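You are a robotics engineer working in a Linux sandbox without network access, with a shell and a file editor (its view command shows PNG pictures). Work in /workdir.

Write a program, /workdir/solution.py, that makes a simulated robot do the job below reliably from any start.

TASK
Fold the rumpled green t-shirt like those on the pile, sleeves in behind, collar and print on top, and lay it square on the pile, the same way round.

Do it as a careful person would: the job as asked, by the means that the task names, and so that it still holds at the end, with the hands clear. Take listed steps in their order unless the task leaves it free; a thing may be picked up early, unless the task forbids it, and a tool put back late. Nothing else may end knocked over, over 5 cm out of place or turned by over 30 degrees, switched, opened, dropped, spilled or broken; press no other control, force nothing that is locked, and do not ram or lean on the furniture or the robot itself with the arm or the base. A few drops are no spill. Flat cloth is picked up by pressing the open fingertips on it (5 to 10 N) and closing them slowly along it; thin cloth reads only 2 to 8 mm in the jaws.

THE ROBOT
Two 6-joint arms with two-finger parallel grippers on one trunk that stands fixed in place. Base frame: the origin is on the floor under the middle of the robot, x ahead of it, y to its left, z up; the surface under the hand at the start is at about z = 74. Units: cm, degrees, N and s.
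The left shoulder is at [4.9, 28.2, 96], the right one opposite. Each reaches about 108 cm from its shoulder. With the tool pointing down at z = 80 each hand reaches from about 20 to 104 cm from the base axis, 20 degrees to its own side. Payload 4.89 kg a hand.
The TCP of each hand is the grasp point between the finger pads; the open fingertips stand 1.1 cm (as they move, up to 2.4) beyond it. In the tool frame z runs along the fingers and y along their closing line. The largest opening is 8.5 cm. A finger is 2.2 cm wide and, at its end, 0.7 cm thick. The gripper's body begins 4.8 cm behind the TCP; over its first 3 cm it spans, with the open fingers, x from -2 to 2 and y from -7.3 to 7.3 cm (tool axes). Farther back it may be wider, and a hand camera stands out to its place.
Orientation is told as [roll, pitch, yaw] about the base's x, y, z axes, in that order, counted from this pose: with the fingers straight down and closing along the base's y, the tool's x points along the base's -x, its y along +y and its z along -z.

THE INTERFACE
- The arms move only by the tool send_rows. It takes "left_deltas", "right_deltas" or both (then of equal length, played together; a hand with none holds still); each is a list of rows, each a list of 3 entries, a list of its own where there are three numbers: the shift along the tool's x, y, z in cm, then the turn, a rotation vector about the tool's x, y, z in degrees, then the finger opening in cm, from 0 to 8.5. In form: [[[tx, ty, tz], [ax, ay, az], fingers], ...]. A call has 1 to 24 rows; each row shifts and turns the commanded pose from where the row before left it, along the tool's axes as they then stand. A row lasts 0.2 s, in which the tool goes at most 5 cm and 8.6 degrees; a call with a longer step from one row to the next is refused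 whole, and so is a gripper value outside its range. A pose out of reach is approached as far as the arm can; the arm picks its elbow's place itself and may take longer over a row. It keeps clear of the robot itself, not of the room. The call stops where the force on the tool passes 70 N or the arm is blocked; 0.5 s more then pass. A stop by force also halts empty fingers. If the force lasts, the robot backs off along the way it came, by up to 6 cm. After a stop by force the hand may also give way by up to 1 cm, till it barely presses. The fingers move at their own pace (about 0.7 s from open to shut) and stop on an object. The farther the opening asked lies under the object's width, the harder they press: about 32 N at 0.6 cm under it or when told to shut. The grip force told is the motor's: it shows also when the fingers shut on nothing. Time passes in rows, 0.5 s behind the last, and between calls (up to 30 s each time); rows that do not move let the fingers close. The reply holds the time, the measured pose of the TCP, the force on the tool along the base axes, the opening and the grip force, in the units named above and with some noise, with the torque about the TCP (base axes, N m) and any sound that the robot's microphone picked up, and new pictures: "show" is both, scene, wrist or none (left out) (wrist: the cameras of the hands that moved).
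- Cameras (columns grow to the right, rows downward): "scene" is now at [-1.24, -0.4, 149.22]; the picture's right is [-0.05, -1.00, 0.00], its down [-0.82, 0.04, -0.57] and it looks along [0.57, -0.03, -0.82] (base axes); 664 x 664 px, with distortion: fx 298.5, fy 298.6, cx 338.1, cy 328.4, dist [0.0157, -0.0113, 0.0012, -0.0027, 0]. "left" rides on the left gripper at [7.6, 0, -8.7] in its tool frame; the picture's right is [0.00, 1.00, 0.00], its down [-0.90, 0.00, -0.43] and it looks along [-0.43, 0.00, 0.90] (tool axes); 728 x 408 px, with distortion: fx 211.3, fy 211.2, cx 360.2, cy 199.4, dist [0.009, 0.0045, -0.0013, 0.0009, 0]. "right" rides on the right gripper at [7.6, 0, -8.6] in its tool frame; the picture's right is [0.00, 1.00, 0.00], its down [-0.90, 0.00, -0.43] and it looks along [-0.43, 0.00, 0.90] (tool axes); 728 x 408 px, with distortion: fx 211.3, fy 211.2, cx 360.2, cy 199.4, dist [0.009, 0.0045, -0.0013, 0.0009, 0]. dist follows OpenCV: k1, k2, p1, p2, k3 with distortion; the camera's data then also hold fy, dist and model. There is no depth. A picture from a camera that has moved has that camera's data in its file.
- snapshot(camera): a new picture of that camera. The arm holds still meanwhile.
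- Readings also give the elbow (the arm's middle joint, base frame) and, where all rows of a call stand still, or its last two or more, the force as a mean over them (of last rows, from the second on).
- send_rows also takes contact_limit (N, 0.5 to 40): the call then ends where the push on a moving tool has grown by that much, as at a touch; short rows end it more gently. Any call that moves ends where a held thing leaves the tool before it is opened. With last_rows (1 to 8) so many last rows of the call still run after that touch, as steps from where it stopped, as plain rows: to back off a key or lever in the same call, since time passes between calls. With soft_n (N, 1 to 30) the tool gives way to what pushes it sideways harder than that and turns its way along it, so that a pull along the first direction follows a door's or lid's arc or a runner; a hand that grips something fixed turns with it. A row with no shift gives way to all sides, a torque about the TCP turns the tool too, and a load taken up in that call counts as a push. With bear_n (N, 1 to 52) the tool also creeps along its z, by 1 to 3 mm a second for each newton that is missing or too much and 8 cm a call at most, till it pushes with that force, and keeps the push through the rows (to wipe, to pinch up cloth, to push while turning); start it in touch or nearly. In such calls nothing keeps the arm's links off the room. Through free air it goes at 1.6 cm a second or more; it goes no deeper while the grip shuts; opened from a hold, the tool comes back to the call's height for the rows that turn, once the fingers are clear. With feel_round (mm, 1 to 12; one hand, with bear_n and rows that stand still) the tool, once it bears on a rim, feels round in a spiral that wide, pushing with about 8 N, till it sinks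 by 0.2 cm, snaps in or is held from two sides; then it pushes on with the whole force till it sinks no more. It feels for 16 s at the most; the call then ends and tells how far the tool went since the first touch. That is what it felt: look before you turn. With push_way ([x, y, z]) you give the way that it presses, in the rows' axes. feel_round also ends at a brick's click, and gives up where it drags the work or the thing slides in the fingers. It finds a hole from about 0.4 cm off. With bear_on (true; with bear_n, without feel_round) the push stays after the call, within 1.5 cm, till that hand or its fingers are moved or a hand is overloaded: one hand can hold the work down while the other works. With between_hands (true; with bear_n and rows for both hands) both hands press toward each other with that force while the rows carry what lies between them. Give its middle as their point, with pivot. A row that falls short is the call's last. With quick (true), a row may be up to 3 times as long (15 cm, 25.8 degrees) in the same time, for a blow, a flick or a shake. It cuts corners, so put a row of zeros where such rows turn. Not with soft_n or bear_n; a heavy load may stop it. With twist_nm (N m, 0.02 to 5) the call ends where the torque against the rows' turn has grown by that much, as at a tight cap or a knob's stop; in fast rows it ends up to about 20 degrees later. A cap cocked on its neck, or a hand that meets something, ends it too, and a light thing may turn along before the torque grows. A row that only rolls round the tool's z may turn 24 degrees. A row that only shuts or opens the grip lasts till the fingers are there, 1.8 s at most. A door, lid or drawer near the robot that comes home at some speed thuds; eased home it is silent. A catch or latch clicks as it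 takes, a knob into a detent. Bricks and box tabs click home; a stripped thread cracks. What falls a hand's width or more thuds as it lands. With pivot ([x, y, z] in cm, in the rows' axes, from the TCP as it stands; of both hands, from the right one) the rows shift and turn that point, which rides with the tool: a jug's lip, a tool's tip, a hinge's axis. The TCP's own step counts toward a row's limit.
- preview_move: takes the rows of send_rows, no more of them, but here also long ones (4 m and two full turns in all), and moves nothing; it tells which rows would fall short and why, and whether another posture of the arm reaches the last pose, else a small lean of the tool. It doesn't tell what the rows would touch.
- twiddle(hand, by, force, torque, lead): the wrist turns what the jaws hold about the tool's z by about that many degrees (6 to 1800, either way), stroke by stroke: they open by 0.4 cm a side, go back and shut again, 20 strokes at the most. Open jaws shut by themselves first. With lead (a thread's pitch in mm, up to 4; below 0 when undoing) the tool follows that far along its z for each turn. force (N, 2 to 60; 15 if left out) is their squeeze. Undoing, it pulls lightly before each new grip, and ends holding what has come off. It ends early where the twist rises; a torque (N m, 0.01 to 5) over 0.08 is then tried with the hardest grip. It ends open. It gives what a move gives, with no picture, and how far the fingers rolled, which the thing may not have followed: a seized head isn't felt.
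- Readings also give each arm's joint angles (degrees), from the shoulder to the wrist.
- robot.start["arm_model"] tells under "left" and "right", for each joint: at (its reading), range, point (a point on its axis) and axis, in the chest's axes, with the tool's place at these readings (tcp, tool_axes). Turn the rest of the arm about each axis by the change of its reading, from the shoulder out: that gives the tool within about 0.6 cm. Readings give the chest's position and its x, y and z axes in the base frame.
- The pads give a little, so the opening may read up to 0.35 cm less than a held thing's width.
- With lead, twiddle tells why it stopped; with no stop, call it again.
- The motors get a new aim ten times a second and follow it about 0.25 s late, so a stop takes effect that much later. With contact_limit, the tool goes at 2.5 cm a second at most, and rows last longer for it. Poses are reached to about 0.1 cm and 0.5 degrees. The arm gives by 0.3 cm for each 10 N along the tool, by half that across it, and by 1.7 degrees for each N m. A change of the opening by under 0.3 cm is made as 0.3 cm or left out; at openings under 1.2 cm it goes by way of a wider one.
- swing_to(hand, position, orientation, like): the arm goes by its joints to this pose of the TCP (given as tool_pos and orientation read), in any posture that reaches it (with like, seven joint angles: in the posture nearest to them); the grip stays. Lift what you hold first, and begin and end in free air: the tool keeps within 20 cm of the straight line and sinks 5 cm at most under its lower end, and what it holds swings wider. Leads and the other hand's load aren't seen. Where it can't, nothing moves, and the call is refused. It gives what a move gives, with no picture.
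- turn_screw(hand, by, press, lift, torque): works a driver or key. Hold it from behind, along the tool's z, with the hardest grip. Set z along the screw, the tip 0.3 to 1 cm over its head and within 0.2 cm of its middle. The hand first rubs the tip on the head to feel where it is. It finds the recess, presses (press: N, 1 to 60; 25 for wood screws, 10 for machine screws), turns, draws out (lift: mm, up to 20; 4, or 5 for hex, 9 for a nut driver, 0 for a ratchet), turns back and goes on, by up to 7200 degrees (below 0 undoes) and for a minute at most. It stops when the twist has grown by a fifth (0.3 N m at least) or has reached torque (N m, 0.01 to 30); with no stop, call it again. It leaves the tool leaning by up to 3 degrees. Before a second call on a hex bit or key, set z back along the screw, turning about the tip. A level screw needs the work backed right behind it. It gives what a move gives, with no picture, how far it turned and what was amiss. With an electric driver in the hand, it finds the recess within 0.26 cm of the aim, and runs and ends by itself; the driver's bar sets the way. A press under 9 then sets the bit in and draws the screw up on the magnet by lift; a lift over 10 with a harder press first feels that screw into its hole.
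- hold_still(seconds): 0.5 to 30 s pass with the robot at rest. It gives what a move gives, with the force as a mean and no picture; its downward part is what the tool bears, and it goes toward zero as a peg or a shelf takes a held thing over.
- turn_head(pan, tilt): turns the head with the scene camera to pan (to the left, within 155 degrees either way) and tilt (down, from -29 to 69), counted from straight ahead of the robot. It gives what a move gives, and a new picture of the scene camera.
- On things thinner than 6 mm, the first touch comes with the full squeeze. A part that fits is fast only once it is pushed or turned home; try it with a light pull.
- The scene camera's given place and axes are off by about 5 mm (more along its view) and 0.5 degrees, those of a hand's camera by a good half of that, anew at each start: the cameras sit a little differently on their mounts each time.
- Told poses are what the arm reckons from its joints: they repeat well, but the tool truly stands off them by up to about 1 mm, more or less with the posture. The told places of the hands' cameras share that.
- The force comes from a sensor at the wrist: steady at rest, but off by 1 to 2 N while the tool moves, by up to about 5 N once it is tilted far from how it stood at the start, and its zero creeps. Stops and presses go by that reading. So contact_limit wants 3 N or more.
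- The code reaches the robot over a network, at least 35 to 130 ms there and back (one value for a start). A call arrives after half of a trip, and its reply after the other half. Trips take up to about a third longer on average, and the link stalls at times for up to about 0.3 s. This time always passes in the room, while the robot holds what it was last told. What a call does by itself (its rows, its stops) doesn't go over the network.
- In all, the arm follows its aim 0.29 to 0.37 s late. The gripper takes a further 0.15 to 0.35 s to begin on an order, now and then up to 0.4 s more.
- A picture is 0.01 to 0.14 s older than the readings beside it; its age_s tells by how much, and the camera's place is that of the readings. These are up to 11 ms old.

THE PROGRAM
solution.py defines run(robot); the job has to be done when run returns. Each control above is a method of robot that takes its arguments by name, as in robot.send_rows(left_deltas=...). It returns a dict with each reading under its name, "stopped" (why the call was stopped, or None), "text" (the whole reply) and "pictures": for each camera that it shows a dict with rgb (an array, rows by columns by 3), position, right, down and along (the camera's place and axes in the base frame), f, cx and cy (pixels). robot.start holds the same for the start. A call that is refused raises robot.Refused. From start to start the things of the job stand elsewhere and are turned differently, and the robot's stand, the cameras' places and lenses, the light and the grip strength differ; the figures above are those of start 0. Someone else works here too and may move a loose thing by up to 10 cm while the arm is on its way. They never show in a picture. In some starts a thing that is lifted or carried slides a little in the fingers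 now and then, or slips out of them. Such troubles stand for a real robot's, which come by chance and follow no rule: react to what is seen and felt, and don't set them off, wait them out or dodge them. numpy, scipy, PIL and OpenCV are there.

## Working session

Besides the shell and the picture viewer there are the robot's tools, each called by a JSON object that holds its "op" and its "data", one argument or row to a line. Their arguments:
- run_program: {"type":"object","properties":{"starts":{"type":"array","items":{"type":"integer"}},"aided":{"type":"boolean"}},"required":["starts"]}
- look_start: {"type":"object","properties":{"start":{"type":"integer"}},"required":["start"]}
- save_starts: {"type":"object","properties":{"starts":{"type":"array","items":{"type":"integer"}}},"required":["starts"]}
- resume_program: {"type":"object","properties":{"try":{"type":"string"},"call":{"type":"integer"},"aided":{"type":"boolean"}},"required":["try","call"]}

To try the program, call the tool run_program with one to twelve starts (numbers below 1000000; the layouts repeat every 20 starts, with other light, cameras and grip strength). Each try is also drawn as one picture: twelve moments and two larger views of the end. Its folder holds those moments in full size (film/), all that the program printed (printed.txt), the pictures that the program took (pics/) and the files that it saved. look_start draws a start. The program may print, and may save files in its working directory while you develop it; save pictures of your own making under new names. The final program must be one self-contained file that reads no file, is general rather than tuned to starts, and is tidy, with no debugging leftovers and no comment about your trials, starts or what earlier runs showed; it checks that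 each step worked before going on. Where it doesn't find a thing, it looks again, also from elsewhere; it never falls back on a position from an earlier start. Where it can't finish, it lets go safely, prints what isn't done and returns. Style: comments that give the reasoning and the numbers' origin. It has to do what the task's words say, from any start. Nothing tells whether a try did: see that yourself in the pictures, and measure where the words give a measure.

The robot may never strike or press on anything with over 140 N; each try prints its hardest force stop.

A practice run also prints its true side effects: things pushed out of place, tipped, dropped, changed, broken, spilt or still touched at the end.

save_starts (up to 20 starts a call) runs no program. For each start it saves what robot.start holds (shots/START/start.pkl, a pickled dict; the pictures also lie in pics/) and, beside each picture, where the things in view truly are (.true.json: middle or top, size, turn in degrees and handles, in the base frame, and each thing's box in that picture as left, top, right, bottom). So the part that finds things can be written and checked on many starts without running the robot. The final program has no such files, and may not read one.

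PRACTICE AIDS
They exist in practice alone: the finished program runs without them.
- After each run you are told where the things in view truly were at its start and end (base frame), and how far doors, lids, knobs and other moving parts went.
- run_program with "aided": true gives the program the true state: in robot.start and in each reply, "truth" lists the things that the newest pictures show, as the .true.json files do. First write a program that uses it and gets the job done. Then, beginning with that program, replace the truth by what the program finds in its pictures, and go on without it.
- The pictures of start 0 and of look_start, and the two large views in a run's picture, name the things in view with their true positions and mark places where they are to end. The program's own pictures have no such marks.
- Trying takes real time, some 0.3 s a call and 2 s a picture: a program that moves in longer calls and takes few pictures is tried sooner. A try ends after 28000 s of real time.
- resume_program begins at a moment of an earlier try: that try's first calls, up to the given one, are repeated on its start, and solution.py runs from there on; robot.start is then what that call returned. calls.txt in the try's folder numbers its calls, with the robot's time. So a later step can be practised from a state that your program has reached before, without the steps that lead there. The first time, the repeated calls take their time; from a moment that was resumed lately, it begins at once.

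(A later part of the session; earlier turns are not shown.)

```bash
cd /workdir && ls && wc -l main.py && sed -n 1,330p main.py
```

```text
cls.py
cls2.py
dev.py
e.py
fake.py
fin.py
fin2.py
h0.py
kin.py
lib0.py
log.txt
main.py
main_tug.py
main_v1.py
main_v2.py
meas.py
mk.sh
mont.py
pics
runs
sheet.py
shots
solution.py
sq.py
start0
t.py
t2.out
t2.py
tools.py
v
vis0.py
wm.py
x.py
722 main.py
"""Fold the rumpled t-shirt and lay it on the pile.

The shirts on the pile lie print up with their collars away from the robot. The loose one is
  1. lifted by both shoulders and drawn out flat, back up and collar away from the robot,
  2. folded in on the left, sleeve and all,
  3. rolled over onto its right sleeve, which leaves a strip with the print up,
  4. pinched across its middle, so that it hangs in half, and laid on the pile.
After each step the robot looks, and the shape that it sees decides which step is due. A shirt in
none of these shapes is drawn out by its corners till the shoulders can be taken again.

Units are cm, degrees and N. On a shirt, u runs from the hem to the collar and v to the left.
"""
import math

import cv2
import numpy as np
from scipy.spatial.transform import Rotation

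TABLE = 74.0
PILE = 4.1  # The pile's height: two folded shirts, 21.5 wide and 24.4 long.
SIDE = {"left": 1, "right": -1}

# The left half of the flat shirt's outline (u, v), measured from above: hem, cuff, sleeve tip,
# shoulder seam, foot and point of the collar.
HEM, CUFF, TIP = (0, 17.3), (27.8, 21.3), (36.3, 26.9)
SEAM, NECK, COLLAR = (43, 15), (46, 7), (47.7, 5.9)

# The long folds lie this far from the middle. With the bulge of its folds, and shoulders that
# spread a little as it is laid down, the packet then comes out as wide as the pile.
HINGE = 9.6


class Trouble(Exception):
    """A step did not go as planned."""


# ---------------------------------------------------------------- geometry

def unit(angle):
    return np.array([math.cos(math.radians(angle)), math.sin(math.radians(angle))])


def compass(xy):
    return math.degrees(math.atan2(xy[1], xy[0]))


class Frame:
    """Coordinates (u, v) on the table: an origin and the compass angle of u."""

    def __init__(self, origin, angle):
        self.origin, self.angle = np.array(origin, float), angle
        self.axes = np.array([unit(angle), unit(angle + 90)])

    def uv(self, xy):
        return (np.asarray(xy)[..., :2] - self.origin) @ self.axes.T

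    def xy(self, u, v):
        return self.origin + np.array([u, v]) @ self.axes

    def onto(self, us, vs):
        """The frame whose u runs along the line through these points."""
        slope, offset = fit_line(us, vs)
        return Frame(self.xy(0, offset), self.angle + compass((1, slope)))


def fit_line(us, vs):
    """Slope and offset by medians, which a tucked corner or a bulge doesn't sway."""
    us, vs = us[np.isfinite(vs)], vs[np.isfinite(vs)]
    if len(us) < 4:
        return 0, 0
    i, j = np.triu_indices(len(us), len(us) // 3)
    slope = np.median((vs[j] - vs[i]) / (us[j] - us[i]))
    return slope, np.median(vs - slope * us)


def along(line, distances, closed=False):
    """The points at these distances along a line of points."""
    line = np.vstack([line, line[:1]]) if closed else np.array(line, float)
    run = np.append(0, np.cumsum(np.linalg.norm(np.diff(line, axis=0), axis=1)))
    distances = np.mod(distances, run[-1]) if closed else distances
    return np.stack([np.interp(distances, run, line[:, k]) for k in (0, 1)], -1)


DOWN = np.diag([-1.0, 1.0, -1.0])


def fingers_down(yaw):
    return Rotation.from_euler("z", yaw, degrees=True).as_matrix() @ DOWN


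def closing_along(hand, way):
    """Fingers down that close along this compass angle, with the camera on the hand's outer side."""
    return fingers_down(way - 90 * SIDE[hand])


def leaned(lean, way):
    """The turn that swings hanging fingertips by `lean` toward the compass angle `way`."""
    return Rotation.from_rotvec(np.append(unit(way - 90), 0) * lean, degrees=True).as_matrix()


def tip_ahead(opening):
    """How far the fingertips stand beyond the TCP: 2.4 when shut, 1.1 when open, on an arc."""
    return 2.4 - 5.3 * (1 - math.sqrt(1 - ((opening / 2 - 0.5) / 5.7) ** 2))


def reaches(hand, tip, rot):
    """Whether upper arm and forearm (82 cm together) can span this pose with a bent elbow.

    From the arm's model: it swings about an upright axis at (6, +-42) in a plane 13.3 cm aside
    from the wrist, which lies 26.6 cm behind the shut fingertips and 10 cm from the forearm's end.
    """
    wrist = tip - 26.6 * rot[:, 2] - [6, 42 * SIDE[hand], 96]
    aside = math.degrees(math.asin(13.3 / max(math.hypot(*wrist[:2]), 14)))
    out = np.append(unit(compass(wrist) + SIDE[hand] * aside), 0)
    link = np.cross(rot[:, 2], [-out[1], out[0], 0])
    wrist -= 10 * link / np.linalg.norm(link)
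    return math.hypot(wrist @ out, wrist[2]) <= 79.5


def within_reach(hand, tip, rot):
    """The orientation, leaned away from the shoulder just as far as the reach demands."""
    way = compass(tip[:2] - [6, 42 * SIDE[hand]])
    for lean in range(55):
        if reaches(hand, tip, leaned(lean, way) @ rot):
            return leaned(lean, way) @ rot
    raise Trouble(f"the {hand} hand cannot reach {np.round(tip)}")


def at(xy, height, rot, opening=None):
    """A waypoint: the fingertips `height` over the table. No opening: the grip stays."""
    return np.array([xy[0], xy[1], TABLE + height]), rot, opening


def together(*poses):
    """Turn poses for several hands into a list of waypoints for each hand."""
    return {hand: [pose[hand] for pose in poses] for hand in poses[0]}


# ---------------------------------------------------------------- moving

class Arms:
    def __init__(self, robot):
        self.robot, self.read = robot, dict(robot.start)
        self.opening = {hand: min(self.width(hand), 8.5) for hand in SIDE}

    def width(self, hand):
        return self.read[hand + "_width"]

    def tcp(self, hand):
        return np.array(self.read[hand + "_tool_pos"])

    def rot(self, hand):
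        return Rotation.from_euler("xyz", self.read[hand + "_orientation"], degrees=True).as_matrix() @ DOWN

    def tip(self, hand):
        return self.tcp(hand) + self.rot(hand)[:, 2] * tip_ahead(self.opening[hand])

    def send(self, rows, **options):
        """Play rows. False where the call ended early because cloth left the jaws, which may be
        no more than a passing ridge: the caller goes on, and checks the grip afterwards."""
        try:
            self.read.update(self.robot.send_rows(**{hand + "_deltas": r for hand, r in rows.items()}, **options))
        except self.robot.Refused as why:
            raise Trouble(f"a move was refused: {why}")
        self.opening.update({hand: r[-1][2] for hand, r in rows.items()})
        stopped = self.read["stopped"]
        if stopped and "left the tool" not in stopped:
            raise Trouble(stopped)
        return not stopped

    def plan(self, ways, step):
        """The rows for straight lines through the waypoints, the hands in time with each other,
        and for each row the waypoint that it heads for and where it leaves the TCPs."""
        now = {hand: (self.tcp(hand), self.rot(hand)) for hand in ways}
        opening, rows, track = dict(self.opening), {hand: [] for hand in ways}, []
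        for number, goals in enumerate(zip(*ways.values())):
            legs, count = {}, 1
            for hand, (tip, rot, wanted) in zip(ways, goals):
                opening[hand] = opening[hand] if wanted is None else float(wanted)
                rot = within_reach(hand, tip, rot)
                tcp = tip - rot[:, 2] * tip_ahead(opening[hand])
                shift, turn = tcp - now[hand][0], Rotation.from_matrix(now[hand][1].T @ rot).as_rotvec(degrees=True)
                # A row may hold 5 cm and 8.6 degrees.
                count = max(count, math.ceil(np.linalg.norm(shift) / step), math.ceil(np.linalg.norm(turn) / 8.4))
                legs[hand], now[hand] = (*now[hand], shift, turn), (tcp, rot)
            for i in range(count):
                for hand, (_, rot, shift, turn) in legs.items():
                    axes = rot @ Rotation.from_rotvec(turn * i / count, degrees=True).as_matrix()
                    rows[hand].append([(shift @ axes / count).tolist(), (turn / count).tolist(), opening[hand]])
                track.append((number, np.array([tcp + shift * (i + 1) / count for tcp, _, shift, _ in legs.values()])))
        return rows, track

    def move(self, ways, step=4.5, show="none"):
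        """Take the hands through their waypoints at `step` cm a row; returns the pictures at the end."""
        def miss(row):
            return np.linalg.norm(track[row][1] - [self.tcp(hand) for hand in ways], axis=1).max()

        rows, track = self.plan(ways, step)
        for part in np.array_split(np.arange(len(track)), math.ceil(len(track) / 24)):
            if not self.send({hand: r[part[0]:part[-1] + 1] for hand, r in rows.items()},
                             show=show if part[-1] == len(track) - 1 else "none"):
                number = track[min(part, key=miss)][0]
                return self.move({hand: way[number:] for hand, way in ways.items()}, step, show)
            if miss(part[-1]) > 2:
                raise Trouble("a hand fell short of its aim")
        return self.read.get("pictures")

    def shift(self, hands, *offsets):
        """Move by these offsets from where the hands stand, without turning."""
        self.move({hand: [(self.tip(hand) + offset, self.rot(hand), None) for offset in offsets] for hand in hands})

    def stay(self, hands, openings, **options):
        return self.send({hand: [[[0, 0, 0], [0, 0, 0], float(w)] for w in openings] for hand in hands}, **options)

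    def close_on_cloth(self, hands, opening):
        """Bear on the cloth and close slowly, so that the fingertips gather a ridge between them."""
        openings = [opening] * 3 + list(np.arange(opening - 0.4, 0.1, -0.4)) + [0, 0]
        for _ in range(5):
            if self.stay(hands, openings, bear_n=7.5):
                break
            openings = [w for w in openings if w <= max(0, *map(self.width, hands))]
        self.check_grip(hands)

    def check_grip(self, hands):
        """Cloth reads 0.2 to 0.8 cm in the jaws, and empty jaws read 0."""
        for hand in hands:
            if self.width(hand) < 0.1:
                raise Trouble(f"the {hand} hand holds no cloth")

    def shake(self, hands):
        """Cloth can cling to an opened finger. A lift takes it along; a short shake drops it in place."""
        self.send({hand: [[(up * self.rot(hand)[2]).tolist(), [0, 0, 0], self.opening[hand]]
                          for up in (3, 0, -3, 0, 3, 0, -3, 0)] for hand in hands}, quick=True)

    def release(self, hands):
        """Open a little and draw the fingers out lengthwise, which leaves the cloth as it lies."""
        self.stay(hands, [2.5])
        self.move({hand: [(self.tip(hand) - 3.5 * self.rot(hand)[:, 2], self.rot(hand), None)] for hand in hands})
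        self.shake(hands)
        self.shift(hands, (0, 0, 9))


# ---------------------------------------------------------------- seeing

PX = 5  # Pixels to a cm in the plan of the table; the cameras give 3 to 5.
CORNER = np.array([10.0, -80.0])
GRID = np.dstack(np.meshgrid(np.arange(10, 105, 1 / PX), np.arange(-80, 65, 1 / PX), indexing="ij"))


def in_plan(picture, image, z):
    """An image of this camera laid on the plane at height z, and where the camera sees that plane."""
    ray = np.dstack([GRID, np.full(GRID.shape[:2], z)]) - picture["position"]
    depth = np.maximum(ray @ picture["along"], 1e-3)
    x, y = np.clip(ray @ picture["right"] / depth, -3, 3), np.clip(ray @ picture["down"] / depth, -3, 3)
    k1, k2, p1, p2, k3 = picture.get("dist", np.zeros(5))
    r2 = x * x + y * y
    scale = 1 + r2 * (k1 + r2 * (k2 + r2 * k3))
    col = picture["f"] * (x * scale + 2 * p1 * x * y + p2 * (r2 + 2 * x * x)) + picture["cx"]
    row = picture.get("fy", picture["f"]) * (y * scale + p1 * (r2 + 2 * y * y) + 2 * p2 * x * y) + picture["cy"]
    height, width = image.shape
    seen = (r2 < 4) & (col > 1) & (col < width - 2) & (row > 1) & (row < height - 2)
    if height < width:
        seen &= row < 215  # A hand's camera has the fingers in its picture from row 222 on.
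    return cv2.remap(image, col.astype("f4"), row.astype("f4"), cv2.INTER_LINEAR), seen


def greenness(picture):
    """Above 0 on green cloth, and not on its print.

    Ratios of colours ignore shade. 2 log G - log R - log B is 0.4 to 0.55 on the cloth, by the
    camera's cast, and 0.38 less on the table, so the bar is set from the cloth in the picture.
    The other terms rule out blue things and the print, which is nearly twice as light.
    """
    r, g, b = np.log(cv2.GaussianBlur(picture["rgb"].astype("f4"), (0, 0), 0.8) + 6).transpose(2, 0, 1)
    green, yellow = 2 * g - r - b, g - b
    sure = (green > 0.32) & (yellow > 0.2) & (g > 3.8)
    if sure.sum() < 300:
        return np.full_like(g, -1)
    return np.minimum.reduce([green - np.median(green[sure]) + 0.21, 2 * (yellow - np.median(yellow[sure]) + 0.18),
                              0.6 * (np.median(g[sure]) + 0.38 - g)]).astype("f4")


def green_plan(pictures, height):
    """Where there is green at this height over the table, and where the hands' cameras saw.

    Both hands have to agree, which trims what a raised part hides from one of them. The scene
    camera is coarser and less well placed, so it only fills in what they don't see.
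    """
    score = np.full(GRID.shape[:2], np.inf, "f4")
    for hand in SIDE.keys() & pictures.keys():
        green, seen = in_plan(pictures[hand], greenness(pictures[hand]), TABLE + height)
        score[seen] = np.minimum(score, green)[seen]
    close = np.isfinite(score)
    score[~close] = -1
    if "scene" in pictures:
        green, seen = in_plan(pictures["scene"], greenness(pictures["scene"]), TABLE + height)
        score[seen & ~close] = green[seen & ~close]
    mask = (cv2.GaussianBlur(score, (0, 0), 1) > 0).astype("u1")
    return cv2.morphologyEx(mask, cv2.MORPH_OPEN, np.ones((3, 3), "u1")), close


class Patch:
    """One piece of cloth in the plan: its outline, its points and those of a print on it."""

    def __init__(self, contour, green):
        self.outline = contour[:, 0, ::-1] / PX + CORNER
        filled = cv2.drawContours(np.zeros_like(green), [contour], -1, 1, -1)
        hull = cv2.drawContours(np.zeros_like(green), [cv2.convexHull(contour)], -1, 1, -1)
        self.points, self.middle = GRID[filled > 0], GRID[hull > 0].mean(0)
        # The print covers 75 cm2 and shows as holes in the green. On a folded shirt it runs up to
        # the fold and may open into the outline, so there it is sought within the hull.
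        self.face_up = np.sum(filled > green) / PX ** 2 > 25
        self.print = GRID[cv2.erode(hull, np.ones((3 * PX, 3 * PX), "u1")) > green]
        self.shows_print = len(self.print) / PX ** 2 > 25

    def edges(self, frame, us):
        """The right and the left edge (v) at each of these u; nan where there is no cloth."""
        u, v = frame.uv(self.points).T
        cuts = [v[abs(u - line) < 0.3] for line in us]
        return np.array([(cut.min(), cut.max()) if len(cut) else (np.nan, np.nan) for cut in cuts]).T

    def box(self):
        """The frame in the middle of the tightest rectangle round it, and that one's length and width."""
        turned = Frame((0, 0), (cv2.minAreaRect(self.outline.astype("f4"))[2] + 45) % 90 - 45)
        uv = turned.uv(self.outline)
        return Frame(turned.xy(*(uv.max(0) + uv.min(0)) / 2), turned.angle), np.ptp(uv, axis=0)

    def frame(self, upto):
        """The frame in the middle of the near edge, along the sides from there up to u = `upto`."""
        frame, us = Frame(self.middle, 0), np.arange(3.0, upto)
```

```bash
cd /workdir && sed -n 330,900p main.py
```

```text
        frame, us = Frame(self.middle, 0), np.arange(3.0, upto)
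        for _ in range(4):
            u, v = frame.uv(self.points).T
            frame = Frame(frame.xy(np.percentile(u[abs(v) < abs(v).min() + 5], 0.3), 0), frame.angle)
            frame = frame.onto(us, self.edges(frame, us).mean(0))
        return frame


def patches(green):
    """The pieces of at least 100 cm2, a fifth of a folded shirt."""
    contours = cv2.findContours(green, cv2.RETR_EXTERNAL, cv2.CHAIN_APPROX_NONE)[0]
    return [Patch(contour, green) for contour in contours if cv2.contourArea(contour) > 100 * PX ** 2]


def table_edge(picture):
    """The x of the table's near edge: the sharpest step from its dark face up to its light top."""
    light, seen = in_plan(picture, np.log(picture["rgb"].mean(2, dtype="f4") + 6), TABLE)
    profile = np.median(light[:35 * PX, seen[:35 * PX].all(0)], axis=1)
    return CORNER[0] + (np.argmax(profile[PX:] - profile[:-PX]) + PX / 2) / PX


def pile_shift(before, after, middle):
    """How far the pile's print has moved between two pictures of the scene camera (12 cm at most)."""
    def around(picture, reach):
        plan = np.clip(in_plan(picture, greenness(picture), TABLE + PILE)[0], -0.2, 0.2)
        return cv2.getRectSubPix(plan, (2 * reach * PX,) * 2, tuple((middle - CORNER)[::-1] * PX))

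    _, likeness, _, place = cv2.minMaxLoc(cv2.matchTemplate(around(after, 21), around(before, 9), cv2.TM_CCOEFF_NORMED))
    return np.array(place[::-1]) / PX - 12 if likeness > 0.6 else np.zeros(2)


def find_sleeves(shirt):
    """For each side, the shirt's frame as that sleeve has it; None if the two don't show.

    The flat sleeve's outline, from 7 cm down the cuff over the tip to near the collar, is tried at
    every place of the seen outline. A corner of the hem can look alike, so the two are chosen as a
    pair: from tip to tip over the collar it is 60 cm, give or take what a rumple hides or adds.
    """
    outline = cv2.approxPolyDP(shirt.outline.astype("f4"), 0.3, True)
    outline = outline[::1 if cv2.contourArea(outline, True) < 0 else -1, 0]  # Clockwise.
    around = cv2.arcLength(outline, True)
    tips, offsets, fits = np.arange(0, around, 0.2), np.arange(-7.0, 20), {}
    for hand, side in SIDE.items():
        model = along(np.array([CUFF, TIP, SEAM, NECK]) * [1, side], math.dist(CUFF, TIP) + offsets) @ [1, 1j]
        seen = along(outline, tips[:, None] + side * offsets, closed=True) @ [1, 1j]
        a, b = model - model.mean(), seen - seen.mean(1, keepdims=True)
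        turn = np.exp(1j * np.angle(b @ a.conj()))
        misfit = np.sqrt(np.mean(abs(b - turn[:, None] * a) ** 2, axis=1))
        fits[hand] = seen.mean(1) - turn * model.mean(), np.degrees(np.angle(turn)), misfit
    apart = (tips - tips[:, None]) % around
    cost = fits["left"][2][:, None] + fits["right"][2] + 0.1 * np.maximum(abs(apart - 60) - 6, 0)
    best = np.unravel_index(cost.argmin(), cost.shape)
    left, right = (Frame([origin[i].real, origin[i].imag], angle[i]) for i, (origin, angle, _) in zip(best, fits.values()))
    # Any square corner fits a sleeve's tip, but only true sleeves agree on where the neck is.
    if cost[best] < 2 and math.dist(left.xy(NECK[0], 0), right.xy(NECK[0], 0)) < 7:
        return {"left": left, "right": right}


def shape_of(shirt):
    """Which of the planned shapes the shirt has, if any, and its frame.

    The bars of 2.5 to 3 cm are what the finished packet may be off by, and the error of an edge.
    """
    frame, us = shirt.frame(25), np.arange(2.0, 42)
    body = us < 25  # Below the sleeves.
    u, v = frame.uv(shirt.points).T
    right, left = shirt.edges(frame, us)
    if abs(frame.angle) > 20 or abs(u.max() - COLLAR[0]) > 2.5:
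        return None, None
    if shirt.face_up:
        frame = shirt.frame(42)
        if np.all(abs(left - right - 20) < 3.5) and abs(frame.uv(shirt.print)[:, 1].mean()) < 3:
            return "strip", frame
    elif np.all(abs(left - right - 2 * HEM[1])[body] < 3):
        # Both sleeves have to stand out, and neither shoulder may be turned in.
        if min(v.max(), -v.min()) > HEM[1] + 2.5 and min(left[-1], -right[-1]) > SEAM[1] - 1:
            return "flat", frame
    elif np.all(abs(left - right - HEM[1] - HINGE)[body] < 3):
        # The right side is still unfolded, so the shirt's middle is found from there.
        frame = frame.onto(us[body], right[body] + HEM[1])
        right, left = shirt.edges(frame, us)
        if np.all(abs(left - HINGE) < 2.5) and right.min() < -HEM[1] - 2.5:
            return "half", frame
    return None, None


# ---------------------------------------------------------------- the job

class Job:
    # Places for the left and the right hand to look from, which together cover the table.
    LOOKOUTS = ((54, 14), (54, -18)), ((44, 42), (44, -40)), ((64, 25), (64, -30))

    def __init__(self, robot):
        self.arms = Arms(robot)
        self.lookout = self.LOOKOUTS[0]
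        self.pictures = self.green = self.edge = self.pile = self.shirt = None
        self.on_pile = False

    # ------------------------------------------------------------ looking

    def survey(self):
        """Find the pile and the shirt beside it. Where one isn't seen, look from elsewhere."""
        for lookout in (self.lookout, *self.LOOKOUTS):
            # From 41 cm up, with the cameras standing out sideways, the wide side of their
            # pictures takes in the shirt's whole length.
            self.pictures = self.arms.move({hand: [at((min(max(x, 42), 64), y), 41, closing_along(hand, 0), 8.5)]
                                            for hand, (x, y) in zip(SIDE, lookout)}, step=4.9, show="both")
            self.edge = self.edge or table_edge(self.pictures["scene"])
            # The pile's outline is mostly that of its upper shirt, 1 cm below its top.
            piles = [patch for patch in patches(green_plan(self.pictures, PILE - 1)[0])
                     if patch.shows_print and all(abs(patch.box()[1] - 23) < 6)]
            if piles and not self.on_pile:
                self.pile = min(piles, key=lambda patch: math.dist(patch.middle, (self.pile or patch).middle))
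            if self.pile:
                self.green = green_plan(self.pictures, 0.4)[0]
                loose = [patch for patch in patches(self.green * (self.off_pile(GRID) > 2.5)) if abs(patch.middle[1]) < 58]
                self.shirt = max(loose, key=lambda patch: len(patch.points), default=None)
                if self.shirt or self.on_pile:
                    return True
        return False

    def off_pile(self, xy):
        """How far these points lie outside the pile's rectangle."""
        pile, size = self.pile.box()
        return (abs(pile.uv(xy)) - size / 2).max(-1)

    def look_next_at(self, middle):
        self.lookout = np.add(middle, (0, 13)), np.add(middle, (0, -13))

    def look_next_at_pile(self):
        """The right camera straight over the pile, and the left one over the strip's place beside it."""
        self.lookout = self.pile.middle + (0, 34), self.pile.middle + (0, 4)

    def check_unmoved(self, pictures, spots):
        """Compare what the hovering hands see around their spots with the last look from above."""
        green, seen = green_plan(pictures, 0.4)
        disc = cv2.getStructuringElement(cv2.MORPH_ELLIPSE, (4 * PX + 1,) * 2)  # 2 cm of play.
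        changed = (green > cv2.dilate(self.green, disc)) | (green < cv2.erode(self.green, disc))
        seen &= np.any([np.linalg.norm(GRID - xy, axis=2) < 13 for xy in spots], axis=0)
        seen &= np.linalg.norm(GRID - self.pile.middle, axis=2) > 21  # The tall pile seems to shift.
        if np.sum(changed & seen) / PX ** 2 > 25:  # An edge of 25 cm that is 1 cm beyond the play.
            raise Trouble("the shirt has been moved")

    def lies_neatly(self):
        """Whether the shirt keeps to the pile's edges, and shows its print in the middle on top."""
        pile, _ = self.pile.box()
        top = min(patches(green_plan(self.pictures, PILE + 1)[0]),
                  key=lambda patch: math.dist(patch.middle, pile.origin), default=None)
        return (top and top.shows_print and self.off_pile(top.outline).max() < 3.5
                and abs(pile.uv(top.print)[:, 1].mean()) < 4)

    # ------------------------------------------------------------ handling

    def pinch(self, spots, opening=3.6, floor=0, exact=True):
        """Pinch the cloth at spots (hand -> xy, rot). At an edge, 1.2 cm inside it, the usual
        opening puts one fingertip on the table and one 3 cm in, so that all layers are taken."""
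        arms = self.arms
        for hand in SIDE.keys() - spots.keys():
            arms.move({hand: [at((40, 42 * SIDE[hand]), 35, closing_along(hand, 0))]})
        hover = {hand: [at(xy, floor + height, rot, opening) for height in (14, 7)] for hand, (xy, rot) in spots.items()}
        pictures = arms.move(hover, step=4.9, show="wrist" if exact else "none")
        if exact:
            self.check_unmoved(pictures, [xy for xy, _ in spots.values()])
        arms.move({hand: [at(xy, floor + 1, rot)] for hand, (xy, rot) in spots.items()}, step=2)
        arms.close_on_cloth(spots, opening)

    def put_down(self):
        """Lay whatever the hands hold on the table, clear of the pile, and let go of it."""
        arms = self.arms
        shut = [hand for hand in SIDE if arms.opening[hand] == 0]
        if not shut:
            return
        try:
            _, y, z = np.min([arms.tip(hand) for hand in shut], axis=0) - [0, 0, TABLE]
            aside = max(self.pile.middle[1] + 35 - y, 0) if z > 3 else 0
            up = max(30 - z, 0) if aside else 0
            arms.shift(shut, (0, 0, up), (0, aside, up), (0, aside, min(3 - z, 0)))
            arms.release(shut)
        except Trouble:
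            arms.stay(shut, [8.5])

    # ------------------------------------------------------------ opening the shirt out

    def shoulders(self):
        """Spots on the shoulders (hand -> xy, outward) by which the shirt comes to lie back up."""
        sleeves = find_sleeves(self.shirt)
        if not sleeves:
            return None
        # At the seam the grips carry the body's sides, and the sleeves still stand out beyond them.
        slope = compass((TIP[1] - SEAM[1], SEAM[0] - TIP[0]))
        u, v = along([TIP, SEAM], 11.8) - 1.2 * unit(slope)
        spots = [(frame.xy(u, SIDE[hand] * v), frame.angle + SIDE[hand] * slope) for hand, frame in sleeves.items()]
        # With the print up, each hand takes the other's shoulder, which turns the shirt over.
        left, right = spots[::-1] if self.shirt.face_up else spots
        across = left[0] - right[0]
        # The hands need 22 cm between them, and can hardly cross.
        if np.linalg.norm(across) > 22 and across[1] > -10 and all(self.can_pinch(np.array([left[0], right[0]]))):
            return {"left": left, "right": right}

    def corners(self, side):
        """Spots on the far and the near corner of one side, or on one of them if they are close.

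        What trails last when cloth is drawn out is a true corner of it. Taking the sides in turn
        therefore soon brings two such corners into the hands, and the shirt falls open.
        """
        points = self.shirt.points[self.can_pinch(self.shirt.points)]
        if not len(points):
            raise Trouble("the shirt lies where it cannot be pinched")
        spots = []
        for way in (50, 150):
            corner = points[np.argmax(points @ unit(side * way))]
            outward = compass(corner - self.shirt.middle)
            spots.append((corner - 1.5 * unit(outward), outward))
        if math.dist(spots[0][0], spots[1][0]) < 22:
            return {"left" if spots[1][0][1] > 0 else "right": spots[1]}
        return dict(zip(SIDE, sorted(spots, key=lambda spot: -spot[0] @ unit(90 - 20 * side))))

    def can_pinch(self, xy):
        """On the table, short of the boxes at its back, and with room for a hand beside the pile."""
        return (xy[:, 0] > self.edge + 2.5) & (xy[:, 0] < self.edge + 57) & (xy[:, 1] > self.pile.middle[1] + 15)

    def open_out(self, side):
        """Draw the shirt out flat by its shoulders or, where they don't show, by two corners."""
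        spots = self.shoulders()
        exact = bool(spots)
        spots = spots or self.corners(side)
        across = spots["left"][0] - spots["right"][0] if len(spots) == 2 else np.zeros(2)
        heading = (compass(across) + 90) % 360 - 180 if len(spots) == 2 else 0
        # Jaws close the same either way round; this way the wrists stay well within their range.
        self.pinch({hand: (xy, closing_along(hand, SIDE[hand] * ((SIDE[hand] * outward + 60) % 180 - 60)))
                    for hand, (xy, outward) in spots.items()}, exact=exact)
        if exact:
            # The hem is to lie 4.5 cm from the table's edge, but not where the arms are cramped.
            # The grips are 32 cm apart on the flat shirt; 2 cm more draw the shoulders taut.
            self.draw_out(list(spots), heading, 17, max(self.edge + 4.5, 30) + 41)
        else:
            self.draw_out(list(spots), heading, np.linalg.norm(across) / 2, self.edge + 53)

    def draw_out(self, hands, heading, half, end):
        """Let the shirt hang over the table's edge, and draw it along the table up to x = `end`.

        The hands go `half` to either side of a line that leaves room for the roll beside the pile.
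        They lean back, so that the cloth runs straight out of the jaws, and outward to lift the
        sleeves clear; a step back before the last pull lets the sleeves fall flat.
        """
        arms, y = self.arms, max(self.pile.middle[1] + 45, 4)

        def pose(x, height, back=0, toe=0, out=0):
            return {hand: at((x, y + SIDE[hand] * half), height, leaned(back, 180) @ leaned(out, SIDE[hand] * 90)
                             @ closing_along(hand, SIDE[hand] * toe)) for hand in hands}

        self.on_pile, start = False, max(self.edge - 7.5, 20)
        self.look_next_at((end - 17, y))
        # Half of the turn is made on the way, so that the hands keep their distance.
        midway = Frame((np.mean([arms.tip(hand)[:2] for hand in hands], axis=0) + (start + 16, y)) / 2, heading / 2)
        arms.move(together({hand: (arms.tip(hand) + (0, 0, 8), arms.rot(hand), None) for hand in hands},
                           {hand: at(midway.xy(0, SIDE[hand] * half * 0.9), 22, closing_along(hand, heading / 2)) for hand in hands},
                           pose(start + 16, 30), pose(start, 47, 15)))
        arms.move(together(pose(start + 7, 40, 15), pose(end - 11, 10, 20, 10, 15), pose(end - 2, 7, 25, 18, 15),
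                           pose(end - 3.5, 3.5, 25, 20, 15), pose(end - 4, 1.3, 25, 20, 15), pose(end, 1.2, 25, 20)), step=4)
        arms.release(hands)

    # ------------------------------------------------------------ folding

    def turn_over(self, frame, folds, lean, bulge, end_height):
        """Carry the pinched edge over to the right. folds: hand -> the v of the hinge, the v where
        the cloth comes out of the jaws, and how much further than its length the flap is drawn.

        Straight up to over the hinge and straight down again keeps the cloth just slack, so the
        rest is not dragged along; a little of the arc (bulge) takes up most of that slack. The
        fingers lean as they come down, so that the pinched edge is laid out and not tucked under.
        """
        arms, ways = self.arms, {}
        for hand, (hinge, free, further) in folds.items():
            (u, v), length, ways[hand] = frame.uv(arms.tip(hand)), free - hinge, []
            for t in np.linspace(0, 1, 13)[1:]:
                across = length * ((1 - bulge) * (1 - 2 * t) + bulge * math.cos(math.pi * t))
                up = length * ((1 - bulge) * (1 - abs(1 - 2 * t)) + bulge * math.sin(math.pi * t))
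                across += (v - free) * max(0, 1 - 3 * t) - further * max(0, 2 * t - 1)
                rot = leaned(lean * np.clip(2 * t - 0.6, 0, 1), frame.angle + 90) @ arms.rot(hand)
                ways[hand].append(at(frame.xy(u, hinge + across), up + 0.3 + end_height * t, rot))
        arms.move(ways)
        arms.release(folds)

    def fold_left(self, frame):
        """Fold the left side in: one hand takes the sleeve's tip, the other the side by the hem."""
        points = frame.uv(self.shirt.points)
        tip = points[np.argmax(points @ unit(82))]
        edges = {"left": (tip[0] - 0.6, tip[1] - 0.3), "right": (3, self.shirt.edges(frame, [3])[1, 0])}
        self.pinch({hand: (frame.xy(u, v - 1.2), fingers_down(frame.angle)) for hand, (u, v) in edges.items()})
        self.look_next_at(frame.xy(24, -3))
        # 3 cm of the flap are in the jaws. The short flap by the hem is too stiff for a tight
        # fold, so it is carried over a hinge further out.
        self.turn_over(frame, {"left": (HINGE, edges["left"][1] - 3, 1.0),
                               "right": (HINGE + 0.7, edges["right"][1] - 1.9, 0.5)}, 40, 0.15, 1.5)

    def roll(self, frame):
        """Turn the body over onto its right sleeve, which brings the print up."""
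        us = np.arange(2.0, 42)
        edge = np.poly1d(fit_line(us, self.shirt.edges(frame, us)[1]))
        self.pinch({hand: (frame.xy(u, edge(u) - 1.2), fingers_down(frame.angle)) for hand, u in (("left", 39), ("right", 4))})
        self.look_next_at_pile()
        # By the hem only 7 cm of cloth stay on the table. They slide along, so that hand goes further.
        self.turn_over(frame, {"left": (-HINGE - 0.3, edge(39) - 3, 0),
                               "right": (-HINGE - 0.6, edge(4) - 3, 2.2)}, 20, 0.1, 2)

    def stack(self, frame):
        """Pinch the strip across its middle, so that it hangs in half, and lay that on the pile."""
        arms, (pile, _) = self.arms, self.pile.box()
        u, v = frame.uv(self.shirt.points).T
        u = np.median(u[abs(v) < 2]) + 0.3
        right, left = np.median(self.shirt.edges(frame, [u - 2, u, u + 2]), axis=1)
        strip = Frame(frame.xy(u, (left + right) / 2), frame.angle)
        # 5 cm from the sides the grips hold the flaps' inner parts, which would else swing out.
        half = max((left - right) / 2 - 5, 4)

        def pose(frame, u, height, forward=0):
            return {hand: at(frame.xy(u, side * half), height, leaned(forward, frame.angle)
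                             @ leaned(aside[hand], frame.angle - 90) @ closing_along(hand, frame.angle))
                    for hand, side in SIDE.items()}

        def left_reaches(forward):
            return reaches("left", *pose(pile, 13.5, PILE + 20.5, forward)["left"][:2])

        # The wrists, 26.6 cm behind the fingertips, have to stay 17.5 cm apart, so the left hand
        # leans. It leans more, sideways and forward, where the pile's far end is out of its reach.
        aside = {"left": max(12, math.degrees(math.asin((17.5 - 2 * half) / 26.6))), "right": 0}
        while aside["left"] < 24 and not left_reaches(40):
            aside["left"] += 2
        forward = next(filter(left_reaches, (20, 30)), 40)

        self.look_next_at_pile()
        self.pinch({hand: (tip[:2], rot) for hand, (tip, rot, _) in pose(strip, 0, 0).items()}, opening=6)
        arms.move(together(pose(strip, 0, 8), pose(strip, 0, 29)), step=3)
        arms.check_grip(SIDE)
        # The packet settles 0.7 cm to the right of the hands' middle.
        pile = Frame(pile.xy(0, 0.7), pile.angle)
        pictures = arms.move(together(pose(pile, 13.5, PILE + 25, forward)), step=3, show="scene")
        arms.check_grip(SIDE)
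        shift = pile_shift(self.pictures["scene"], pictures["scene"], self.pile.middle)
        if np.linalg.norm(shift) > 0.5:
            self.pile.outline, self.pile.middle = self.pile.outline + shift, self.pile.middle + shift
            pile = Frame(pile.origin + shift, pile.angle)
            self.look_next_at_pile()
            arms.move(together(pose(pile, 13.5, PILE + 25, forward)), step=3)
        # The hanging ends touch down at the pile's far edge; from there the fold comes toward the
        # robot on a path that keeps the 22 cm of cloth a little slack, so that they stay put.
        arms.move(together(pose(pile, 13.5, PILE + 20.5, forward), pose(pile, 7.5, PILE + 19.5, forward),
                           pose(pile, 0, PILE + 14.5, forward / 2), pose(pile, -6, PILE + 7, 5),
                           pose(pile, -9.7, PILE + 1.8)), step=2.5)
        self.on_pile = True
        # Leaving toward the robot tips the pinched ridge over, so that it lies down as the fold.
        # The wrists stay behind meanwhile, clear of the right arm's shoulder.
        arms.stay(SIDE, [3])
        arms.move(together(pose(pile, -12.6, PILE + 2.8, -7), pose(pile, -13.1, PILE + 6, -12)), step=2)
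        arms.shake(SIDE)
        arms.shift(SIDE, (6, 0, 8))

    def take_back(self):
        """Lift a badly laid shirt off the pile, to begin anew."""
        self.pinch({"right": (self.pile.middle, closing_along("right", 0))}, floor=PILE + 4, exact=False)
        self.arms.shift(["right"], (0, 0, 28))
        self.draw_out(["right"], 0, 0, self.edge + 53)

    # ------------------------------------------------------------ the whole

    def do(self):
        """Look and act till the shirt lies neatly on the pile. Returns what isn't done, if anything."""
        self.arms.robot.turn_head(pan=0, tilt=55)
        steps = {"flat": self.fold_left, "half": self.roll, "strip": self.stack}
        for turn in range(20):  # The job takes 5 turns; the rest is for opening out a heap.
            try:
                if not self.survey():
                    return "the shirt or the pile is not to be seen"
                if not self.shirt and self.lies_neatly():
                    return None
                if not self.shirt:
                    self.take_back()
                    continue
                shape, frame = shape_of(self.shirt)
                if shape:
                    steps[shape](frame)
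                else:
                    self.open_out(side=(-1) ** turn)
            except Trouble as why:
                print(f"Looking again: {why}.")
                self.put_down()
        return "the shirt could not be folded and laid on the pile"


def run(robot):
    undone = Job(robot).do()
    print(f"Not done: {undone}." if undone else "The shirt lies folded on the pile.")
```

```bash
cd /workdir && cat mk.sh dev.py meas.py fin2.py sq.py cls.py && ls runs && ls runs/016* | head -30
```

```text
#!/bin/bash
(cat main.py; echo "VARIANTS=$1"; cat dev.py) > solution.py
python -c "import ast;ast.parse(open('/workdir/solution.py').read())" && echo built


# ---- development harness
import time as _t
_IDS={0: 56.35, 1: 50.59, 2: 67.77, 3: 58.87, 4: 55.5, 5: 54.82, 6: 60.36, 7: 65.46, 8: 59.37, 9: 55.72, 10: 65.35, 11: 52.73, 12: 70.62, 13: 57.47, 14: 65.18, 15: 66.61, 16: 66.57, 17: 52.75, 18: 54.16, 19: 58.88}
_S=dict(step=None,moves=0,var={},calls=0)
def _log(a,what,hands=False):
    r=a.read; s=f"[c{_S['calls']} {r['time_s']:.0f}s/{_t.time()-_T0:.0f}] {what}"
    if hands: s+=' F'+str([r[h+'_contact_force'][1] for h in SIDE])
    if hands: s+=''.join(f" {h[0]} {np.round(a.tip(h)-[0,0,74],1).tolist()} w{r[h+'_width']}/{r[h+'_grip_force']}" for h in SIDE)
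    _LOG.append(s); open('log.txt','w').write('\n'.join(_LOG)+'\n')
def _wrap(cls,name,pre=None,post=None):
    f=getattr(cls,name)
    def g(self,*a,**k):
        if pre: pre(self,*a,**k)
        try: out=f(self,*a,**k)
        except Trouble as e:
            if name in('move',): _log(self,f'TROUBLE {e} :: {self.read["text"][-260:]!r}',True)
            raise
        if post: post(self,out,*a,**k)
        return out
    setattr(cls,name,g)
def _enter(name):
    def pre(self,*a,**k):
        _S['step']=name; _S['moves']=None; _log(self.arms,name.upper()+(f" frame {a[0].origin.round(1)} {a[0].angle:.1f} edges {self.shirt.edges(a[0],np.arange(2,45,7)).round(1).tolist()}" if a and isinstance(a[0],Frame) else ''))
        if name=='stack': p,sz=self.pile.box(); _log(self.arms,f'pile {p.origin.round(1)} {p.angle:.1f} {sz.round(1)} print {a[0].uv(self.shirt.print).mean(0).round(1)}')
    return pre
for _n in('open_out','fold_left','roll','stack','take_back','put_down'): _wrap(Job,_n,_enter(_n))
_wrap(Job,'shoulders',post=lambda s,o:_log(s.arms,f'shoulders {bool(o)} face_up {s.shirt.face_up} area {len(s.shirt.points)/25:.0f}'))
def _gripped(s,o,*a,**k): _S['moves']=0; _log(s,'pinched',True)
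_wrap(Arms,'close_on_cloth',post=_gripped)
_wrap(Arms,'release',pre=lambda s,*a:_log(s,'release',True))
def _truth(s,o):
    for t in s.arms.read.get('truth') or []:
        if t['name']=='green t-shirt': _log(s.arms,f"T top {t['top_z']} own {t['own_corners']} neck {t['neck']} size {t.get('size')}")
_wrap(Job,'survey',post=_truth); _wrap(Arms,'move')
_ps=pile_shift
def pile_shift(*a):
    r=_ps(*a); _LOG.append(f'pile shift {r.round(1)}'); return r
_send=Arms.send
def _send2(self,rows,**o):
    _S['calls']+=1; f=_S['var'].get('slip')
    if _S['moves'] is not None:
        _S['moves']+=1
        if f and f[0]==_S['step'] and f[1]==_S['moves']:
            _S['var'].pop('slip'); _log(self,f'INJECT {f}')
            n=max(1,int(len(next(iter(rows.values())))*f[3])); _send(self,{h:r[:n] for h,r in rows.items()})
            hs=[h for h in SIDE if h[0] in f[2]]; _send(self,{h:[[[0,0,0],[0,0,0],3.]] for h in hs}); self.shake(hs); _send(self,{h:[[[0,0,0],[0,0,0],0.]] for h in hs})
            return False
    ok=_send(self,rows,**o)
    if not ok: _log(self,'stop '+self.read['stopped'][:70],True)
    return ok
Arms.send=_send2
def _inspect(self):
    pile=self.pile.box()[0]; a=self.arms; rot=leaned(60,-90)@fingers_down(0); xy=pile.xy(4.6,31)
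    a.move({'left':[at(xy,25,fingers_down(0),0),at(xy,15,rot),at(xy,5,rot)]},show='wrist')
    a.move({'left':[at(xy,15,rot),at(xy,25,fingers_down(0))]})
def run(robot):
    global _T0,_LOG
    _T0=_t.time(); _LOG=[]
    i=min(_IDS,key=lambda i:abs(_IDS[i]-robot.start['left_tool_pos'][0]))
    _S['var']=dict(VARIANTS.get(i,{})); _S['calls']=1; _LOG.append(f"{_S['var']}"); globals().get('K',{}).update(_S['var'].get('K',{}))
    job=Job(robot)
    try:
        undone=job.do(); _log(job.arms,f'END {undone}'); print(undone or 'done')
        if not undone: _inspect(job)
    except Exception:
        import traceback; _log(job.arms,traceback.format_exc()[-900:]); print(_LOG[-1][-200:])
import sys,glob,re
from wm import *
from fin import pile_xy
exec(open('main.py').read())
from multiprocessing import Pool
def collar(p,f):
    u,v=f.uv(p.outline).T; vs=np.arange(-12,12.01,.2); top=np.array([u[abs(v-x)<.25].max() if (abs(v-x)<.25).any() else -99 for x in vs])
    best=max(((top[i]+top[j]-top[i+8:j-8].mean()*1.2,i,j) for i in range(len(vs)) for j in range(i+42,min(i+68,len(vs)))))
    return (vs[best[1]]+vs[best[2]])/2
def near(P,z,xy): return min(patches(green_plan(P,z)[0]),key=lambda p:math.dist(p.middle,xy))
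def one(d):
    s=int(d.split('start')[1]); c=pile_xy(s); ls=looks(d)
    if len(ls)<5: return f'{s} short'
    try:
        fl=near(L(ls[-4]),.4,(55,8)); f=fl.frame(25); tips=f.uv(fl.points)[:,1]; 
        h=near(L(ls[-3]),.4,(55,8)); _,f=shape_of(h); hl=h.edges(f,[4,24,41])[1]; hc=collar(h,f)
        st=near(L(ls[-2]),.8,(55,-14)); f=st.frame(42); sc=collar(st,f); r,l=st.edges(f,[3,24,42]); ps=f.uv(st.print)[:,1].mean()
        P=L(ls[-1]); t=near({'right':P['right']},PILE+1.6,c); g=Frame(c,1.); us=np.arange(-10.,8.1,1); R,Lf=t.edges(g,us); uv=g.uv(t.outline); pc=collar(t,g)
        pts=g.uv(t.points); q=np.percentile(pts[:,1],[2,98]); q=q.mean()+(q-q.mean())/.96
        w=re.findall(r'pinch.*? l \[.*?\] w([0-9.]+)/([0-9.]+)',open(d+'/log.txt').read())[-3]
        fill=len(t.points)/25/np.prod(t.box()[1])
        return (f"{s:3d} tip {tips.max():.1f} {tips.min():.1f} w{w[0]:4s}/{w[1][:2]} h {hl[0]:4.1f} {hl[1]:4.1f} {hl[2]-hc:4.1f} |strip W {l[0]-r[0]:.1f} {l[1]-r[1]:.1f} L{l[2]-sc:4.1f} R{sc-r[2]:4.1f}"
          f" |pk u {uv[:,0].min():.1f} {uv[:,0].max():.1f} v {uv[:,1].min():.1f} {uv[:,1].max():.1f} W {np.median(Lf-R):.1f}/{np.ptp(uv[:,1]):.1f} out L{np.nanmax(Lf)-np.nanmedian(Lf):.1f} R{np.nanmedian(R)-np.nanmin(R):.1f} col {pc-(uv[:,1].min()+uv[:,1].max())/2:4.1f} fill {fill:.2f}")
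    except Exception as e: return f'{s} {e!r}'
if __name__=='__main__':
    ds=sorted(sum((glob.glob(f'runs/{r}_*') for r in sys.argv[1:]),[]))
    with Pool(2) as p: print('\n'.join(p.map(one,ds)))
from fin import *
# usage: fin2.py run starts idx -> strip, plan of the end from the right wrist, and the side view
run=sys.argv[1]; starts=eval(sys.argv[2]+','); i=int(sys.argv[3]); sc=7; rows=[[],[],[]]
for s in starts:
    c=pile_xy(s); ls=looks(rd(run,s)); xr=(c[0]-19,c[0]+19); yr=(c[1]-18,c[1]+18)
    im=gam(ortho(loadpic(ls[i]+'_right.png'),z=79.2,xr=xr,yr=yr,s=sc,grid=False),.55)[:37*sc,:35*sc]
    for q in np.array([[12.2,10.75],[12.2,-10.75],[-12.2,-10.75],[-12.2,10.75]])@np.array([[1,.0175],[-.0175,1]]): cv2.circle(im,(int((18-q[1])*sc),int((19-q[0])*sc)),2,(0,0,255),-1)
    cv2.putText(im,f'{s}',(4,14),0,.5,(0,0,255),1); rows[1].append(im)
    p=loadpic(ls[i-1]+'_left.png'); x0=max(c[0]-22.4+4.5,30)-5
    rows[0].append(gam(ortho(p,z=75,xr=(x0,x0+57),yr=(-34,1),s=sc*1.0,grid=False),.55)[:57*sc,:35*sc])
    f=ls[i][:-3]+f'{int(ls[i][-3:])+1:03d}_left.png'
    try:
        p=loadpic(f); X,Z=np.meshgrid(c[0]-17.5+np.arange(35*sc)/sc,86-np.arange(14*sc)/sc)
        u,v=project(p,np.dstack([X,X*0+c[1]+8,Z])); im=gam(cv2.remap(np.ascontiguousarray(p['rgb'][:,:,::-1]),u.astype('f4'),v.astype('f4'),cv2.INTER_CUBIC),.55)
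        for z in(78.1,82): cv2.line(im,(0,int((86-z)*sc)),(12,int((86-z)*sc)),(0,0,255),1)
    except Exception: im=np.zeros((14*sc,35*sc,3),'u1')
    rows[2].append(im)
cv2.imwrite('/workdir/v/a.png',np.vstack([np.hstack(r) for r in rows]))
from wm import *
# usage: seq.py run starts first last cols : scene plans of the looks
run=sys.argv[1]; a,b,cols=map(int,sys.argv[3:6]); ims=[]; sc=float(sys.argv[6]) if len(sys.argv)>6 else 2.1
for s in eval(sys.argv[2]+','):
    ls=looks(rd(run,s))
    for i in range(a,b):
        if i<len(ls):
            im=gam(ortho(loadpic(ls[i]+'_left.png'),z=74.4,xr=(17,92),yr=(-35,45),s=sc,grid=False),.6); cv2.putText(im,f'{s}:{i}',(3,12),0,.4,(0,0,255),1)
        else: im=ims[0]*0
        ims.append(im)
cv2.imwrite('v/a.png',tile(ims,cols))
import sys,glob,time
from wm import *
exec(open('main.py').read())
from multiprocessing import Pool
class R:
    def __init__(s): s.start=start(0)
def one(d):
    j=Job(R()); out=d.split('/')[-1][:12].ljust(13)
    for k,n in enumerate(looks(d)):
        P=L(n); j.arms.move=lambda *a,**k:P
        if k==4 and j.shirt and shape=='strip': j.on_pile=True
        ok=j.survey()
        if not ok: out+=' | none'; continue
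        if not j.shirt:
            pile,_=j.pile.box(); top=min(patches(green_plan(P,PILE+1)[0]),key=lambda p:math.dist(p.middle,pile.origin))
            out+=f' | neat {bool(j.lies_neatly())} {j.off_pile(top.outline).max():.1f} {pile.uv(top.print)[:,1].mean():.1f}'; continue
        shape,f=shape_of(j.shirt); m=[round(float(x[1]),1) for x in find_sleeves(j.shirt).values()]
        out+=f' | {shape} {"P" if j.shirt.face_up else ""} {m[0]},{m[1]} {"S" if j.shoulders() else "-"}'
    return out
if __name__=='__main__':
    ds=sorted(sum((glob.glob(f'runs/{r}_*') for r in sys.argv[1:]),[]))
    with Pool(6) as p: print('\n'.join(p.map(one,ds)))
002_start2
003_start2
003_start3
003_start7
004_start13
004_start16
004_start18
004_start2
004_start3
004_start7
005_start3
006_start3
007_start3
008_start3
009_start0
009_start10
009_start11
009_start13
009_start14
009_start17
009_start2
009_start3
009_start5
009_start6
009_start7
009_start8
010_start0
010_start10
010_start11
010_start13
010_start14
010_start17
010_start2
010_start3
010_start5
010_start6
010_start7
010_start8
011_start21
011_start24
011_start29
011_start32
011_start35
011_start36
011_start38
011_start39
011_start40
011_start42
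011_start45
011_start51
012_start39
013_start39
014_start39
015_start39
016_start60
016_start62
016_start63
016_start65
016_start66
016_start67
016_start70
016_start73
016_start74
016_start76
016_start77
016_start79
017_start0
017_start10
017_start13
017_start14
017_start19
017_start2
017_start5
017_start7
runs/016_start60:
calls.txt
film
film.png
log.txt
pics
printed.txt
solution.py

runs/016_start62:
calls.txt
film
film.png
log.txt
pics
printed.txt
solution.py

runs/016_start63:
calls.txt
film
film.png
log.txt
pics
printed.txt
solution.py

runs/016_start65:
calls.txt
film
```

```bash
cd /workdir && cp main.py solution.py && cp main.py main_v3.py && python -c "import solution"
```

```text
(no output)
```

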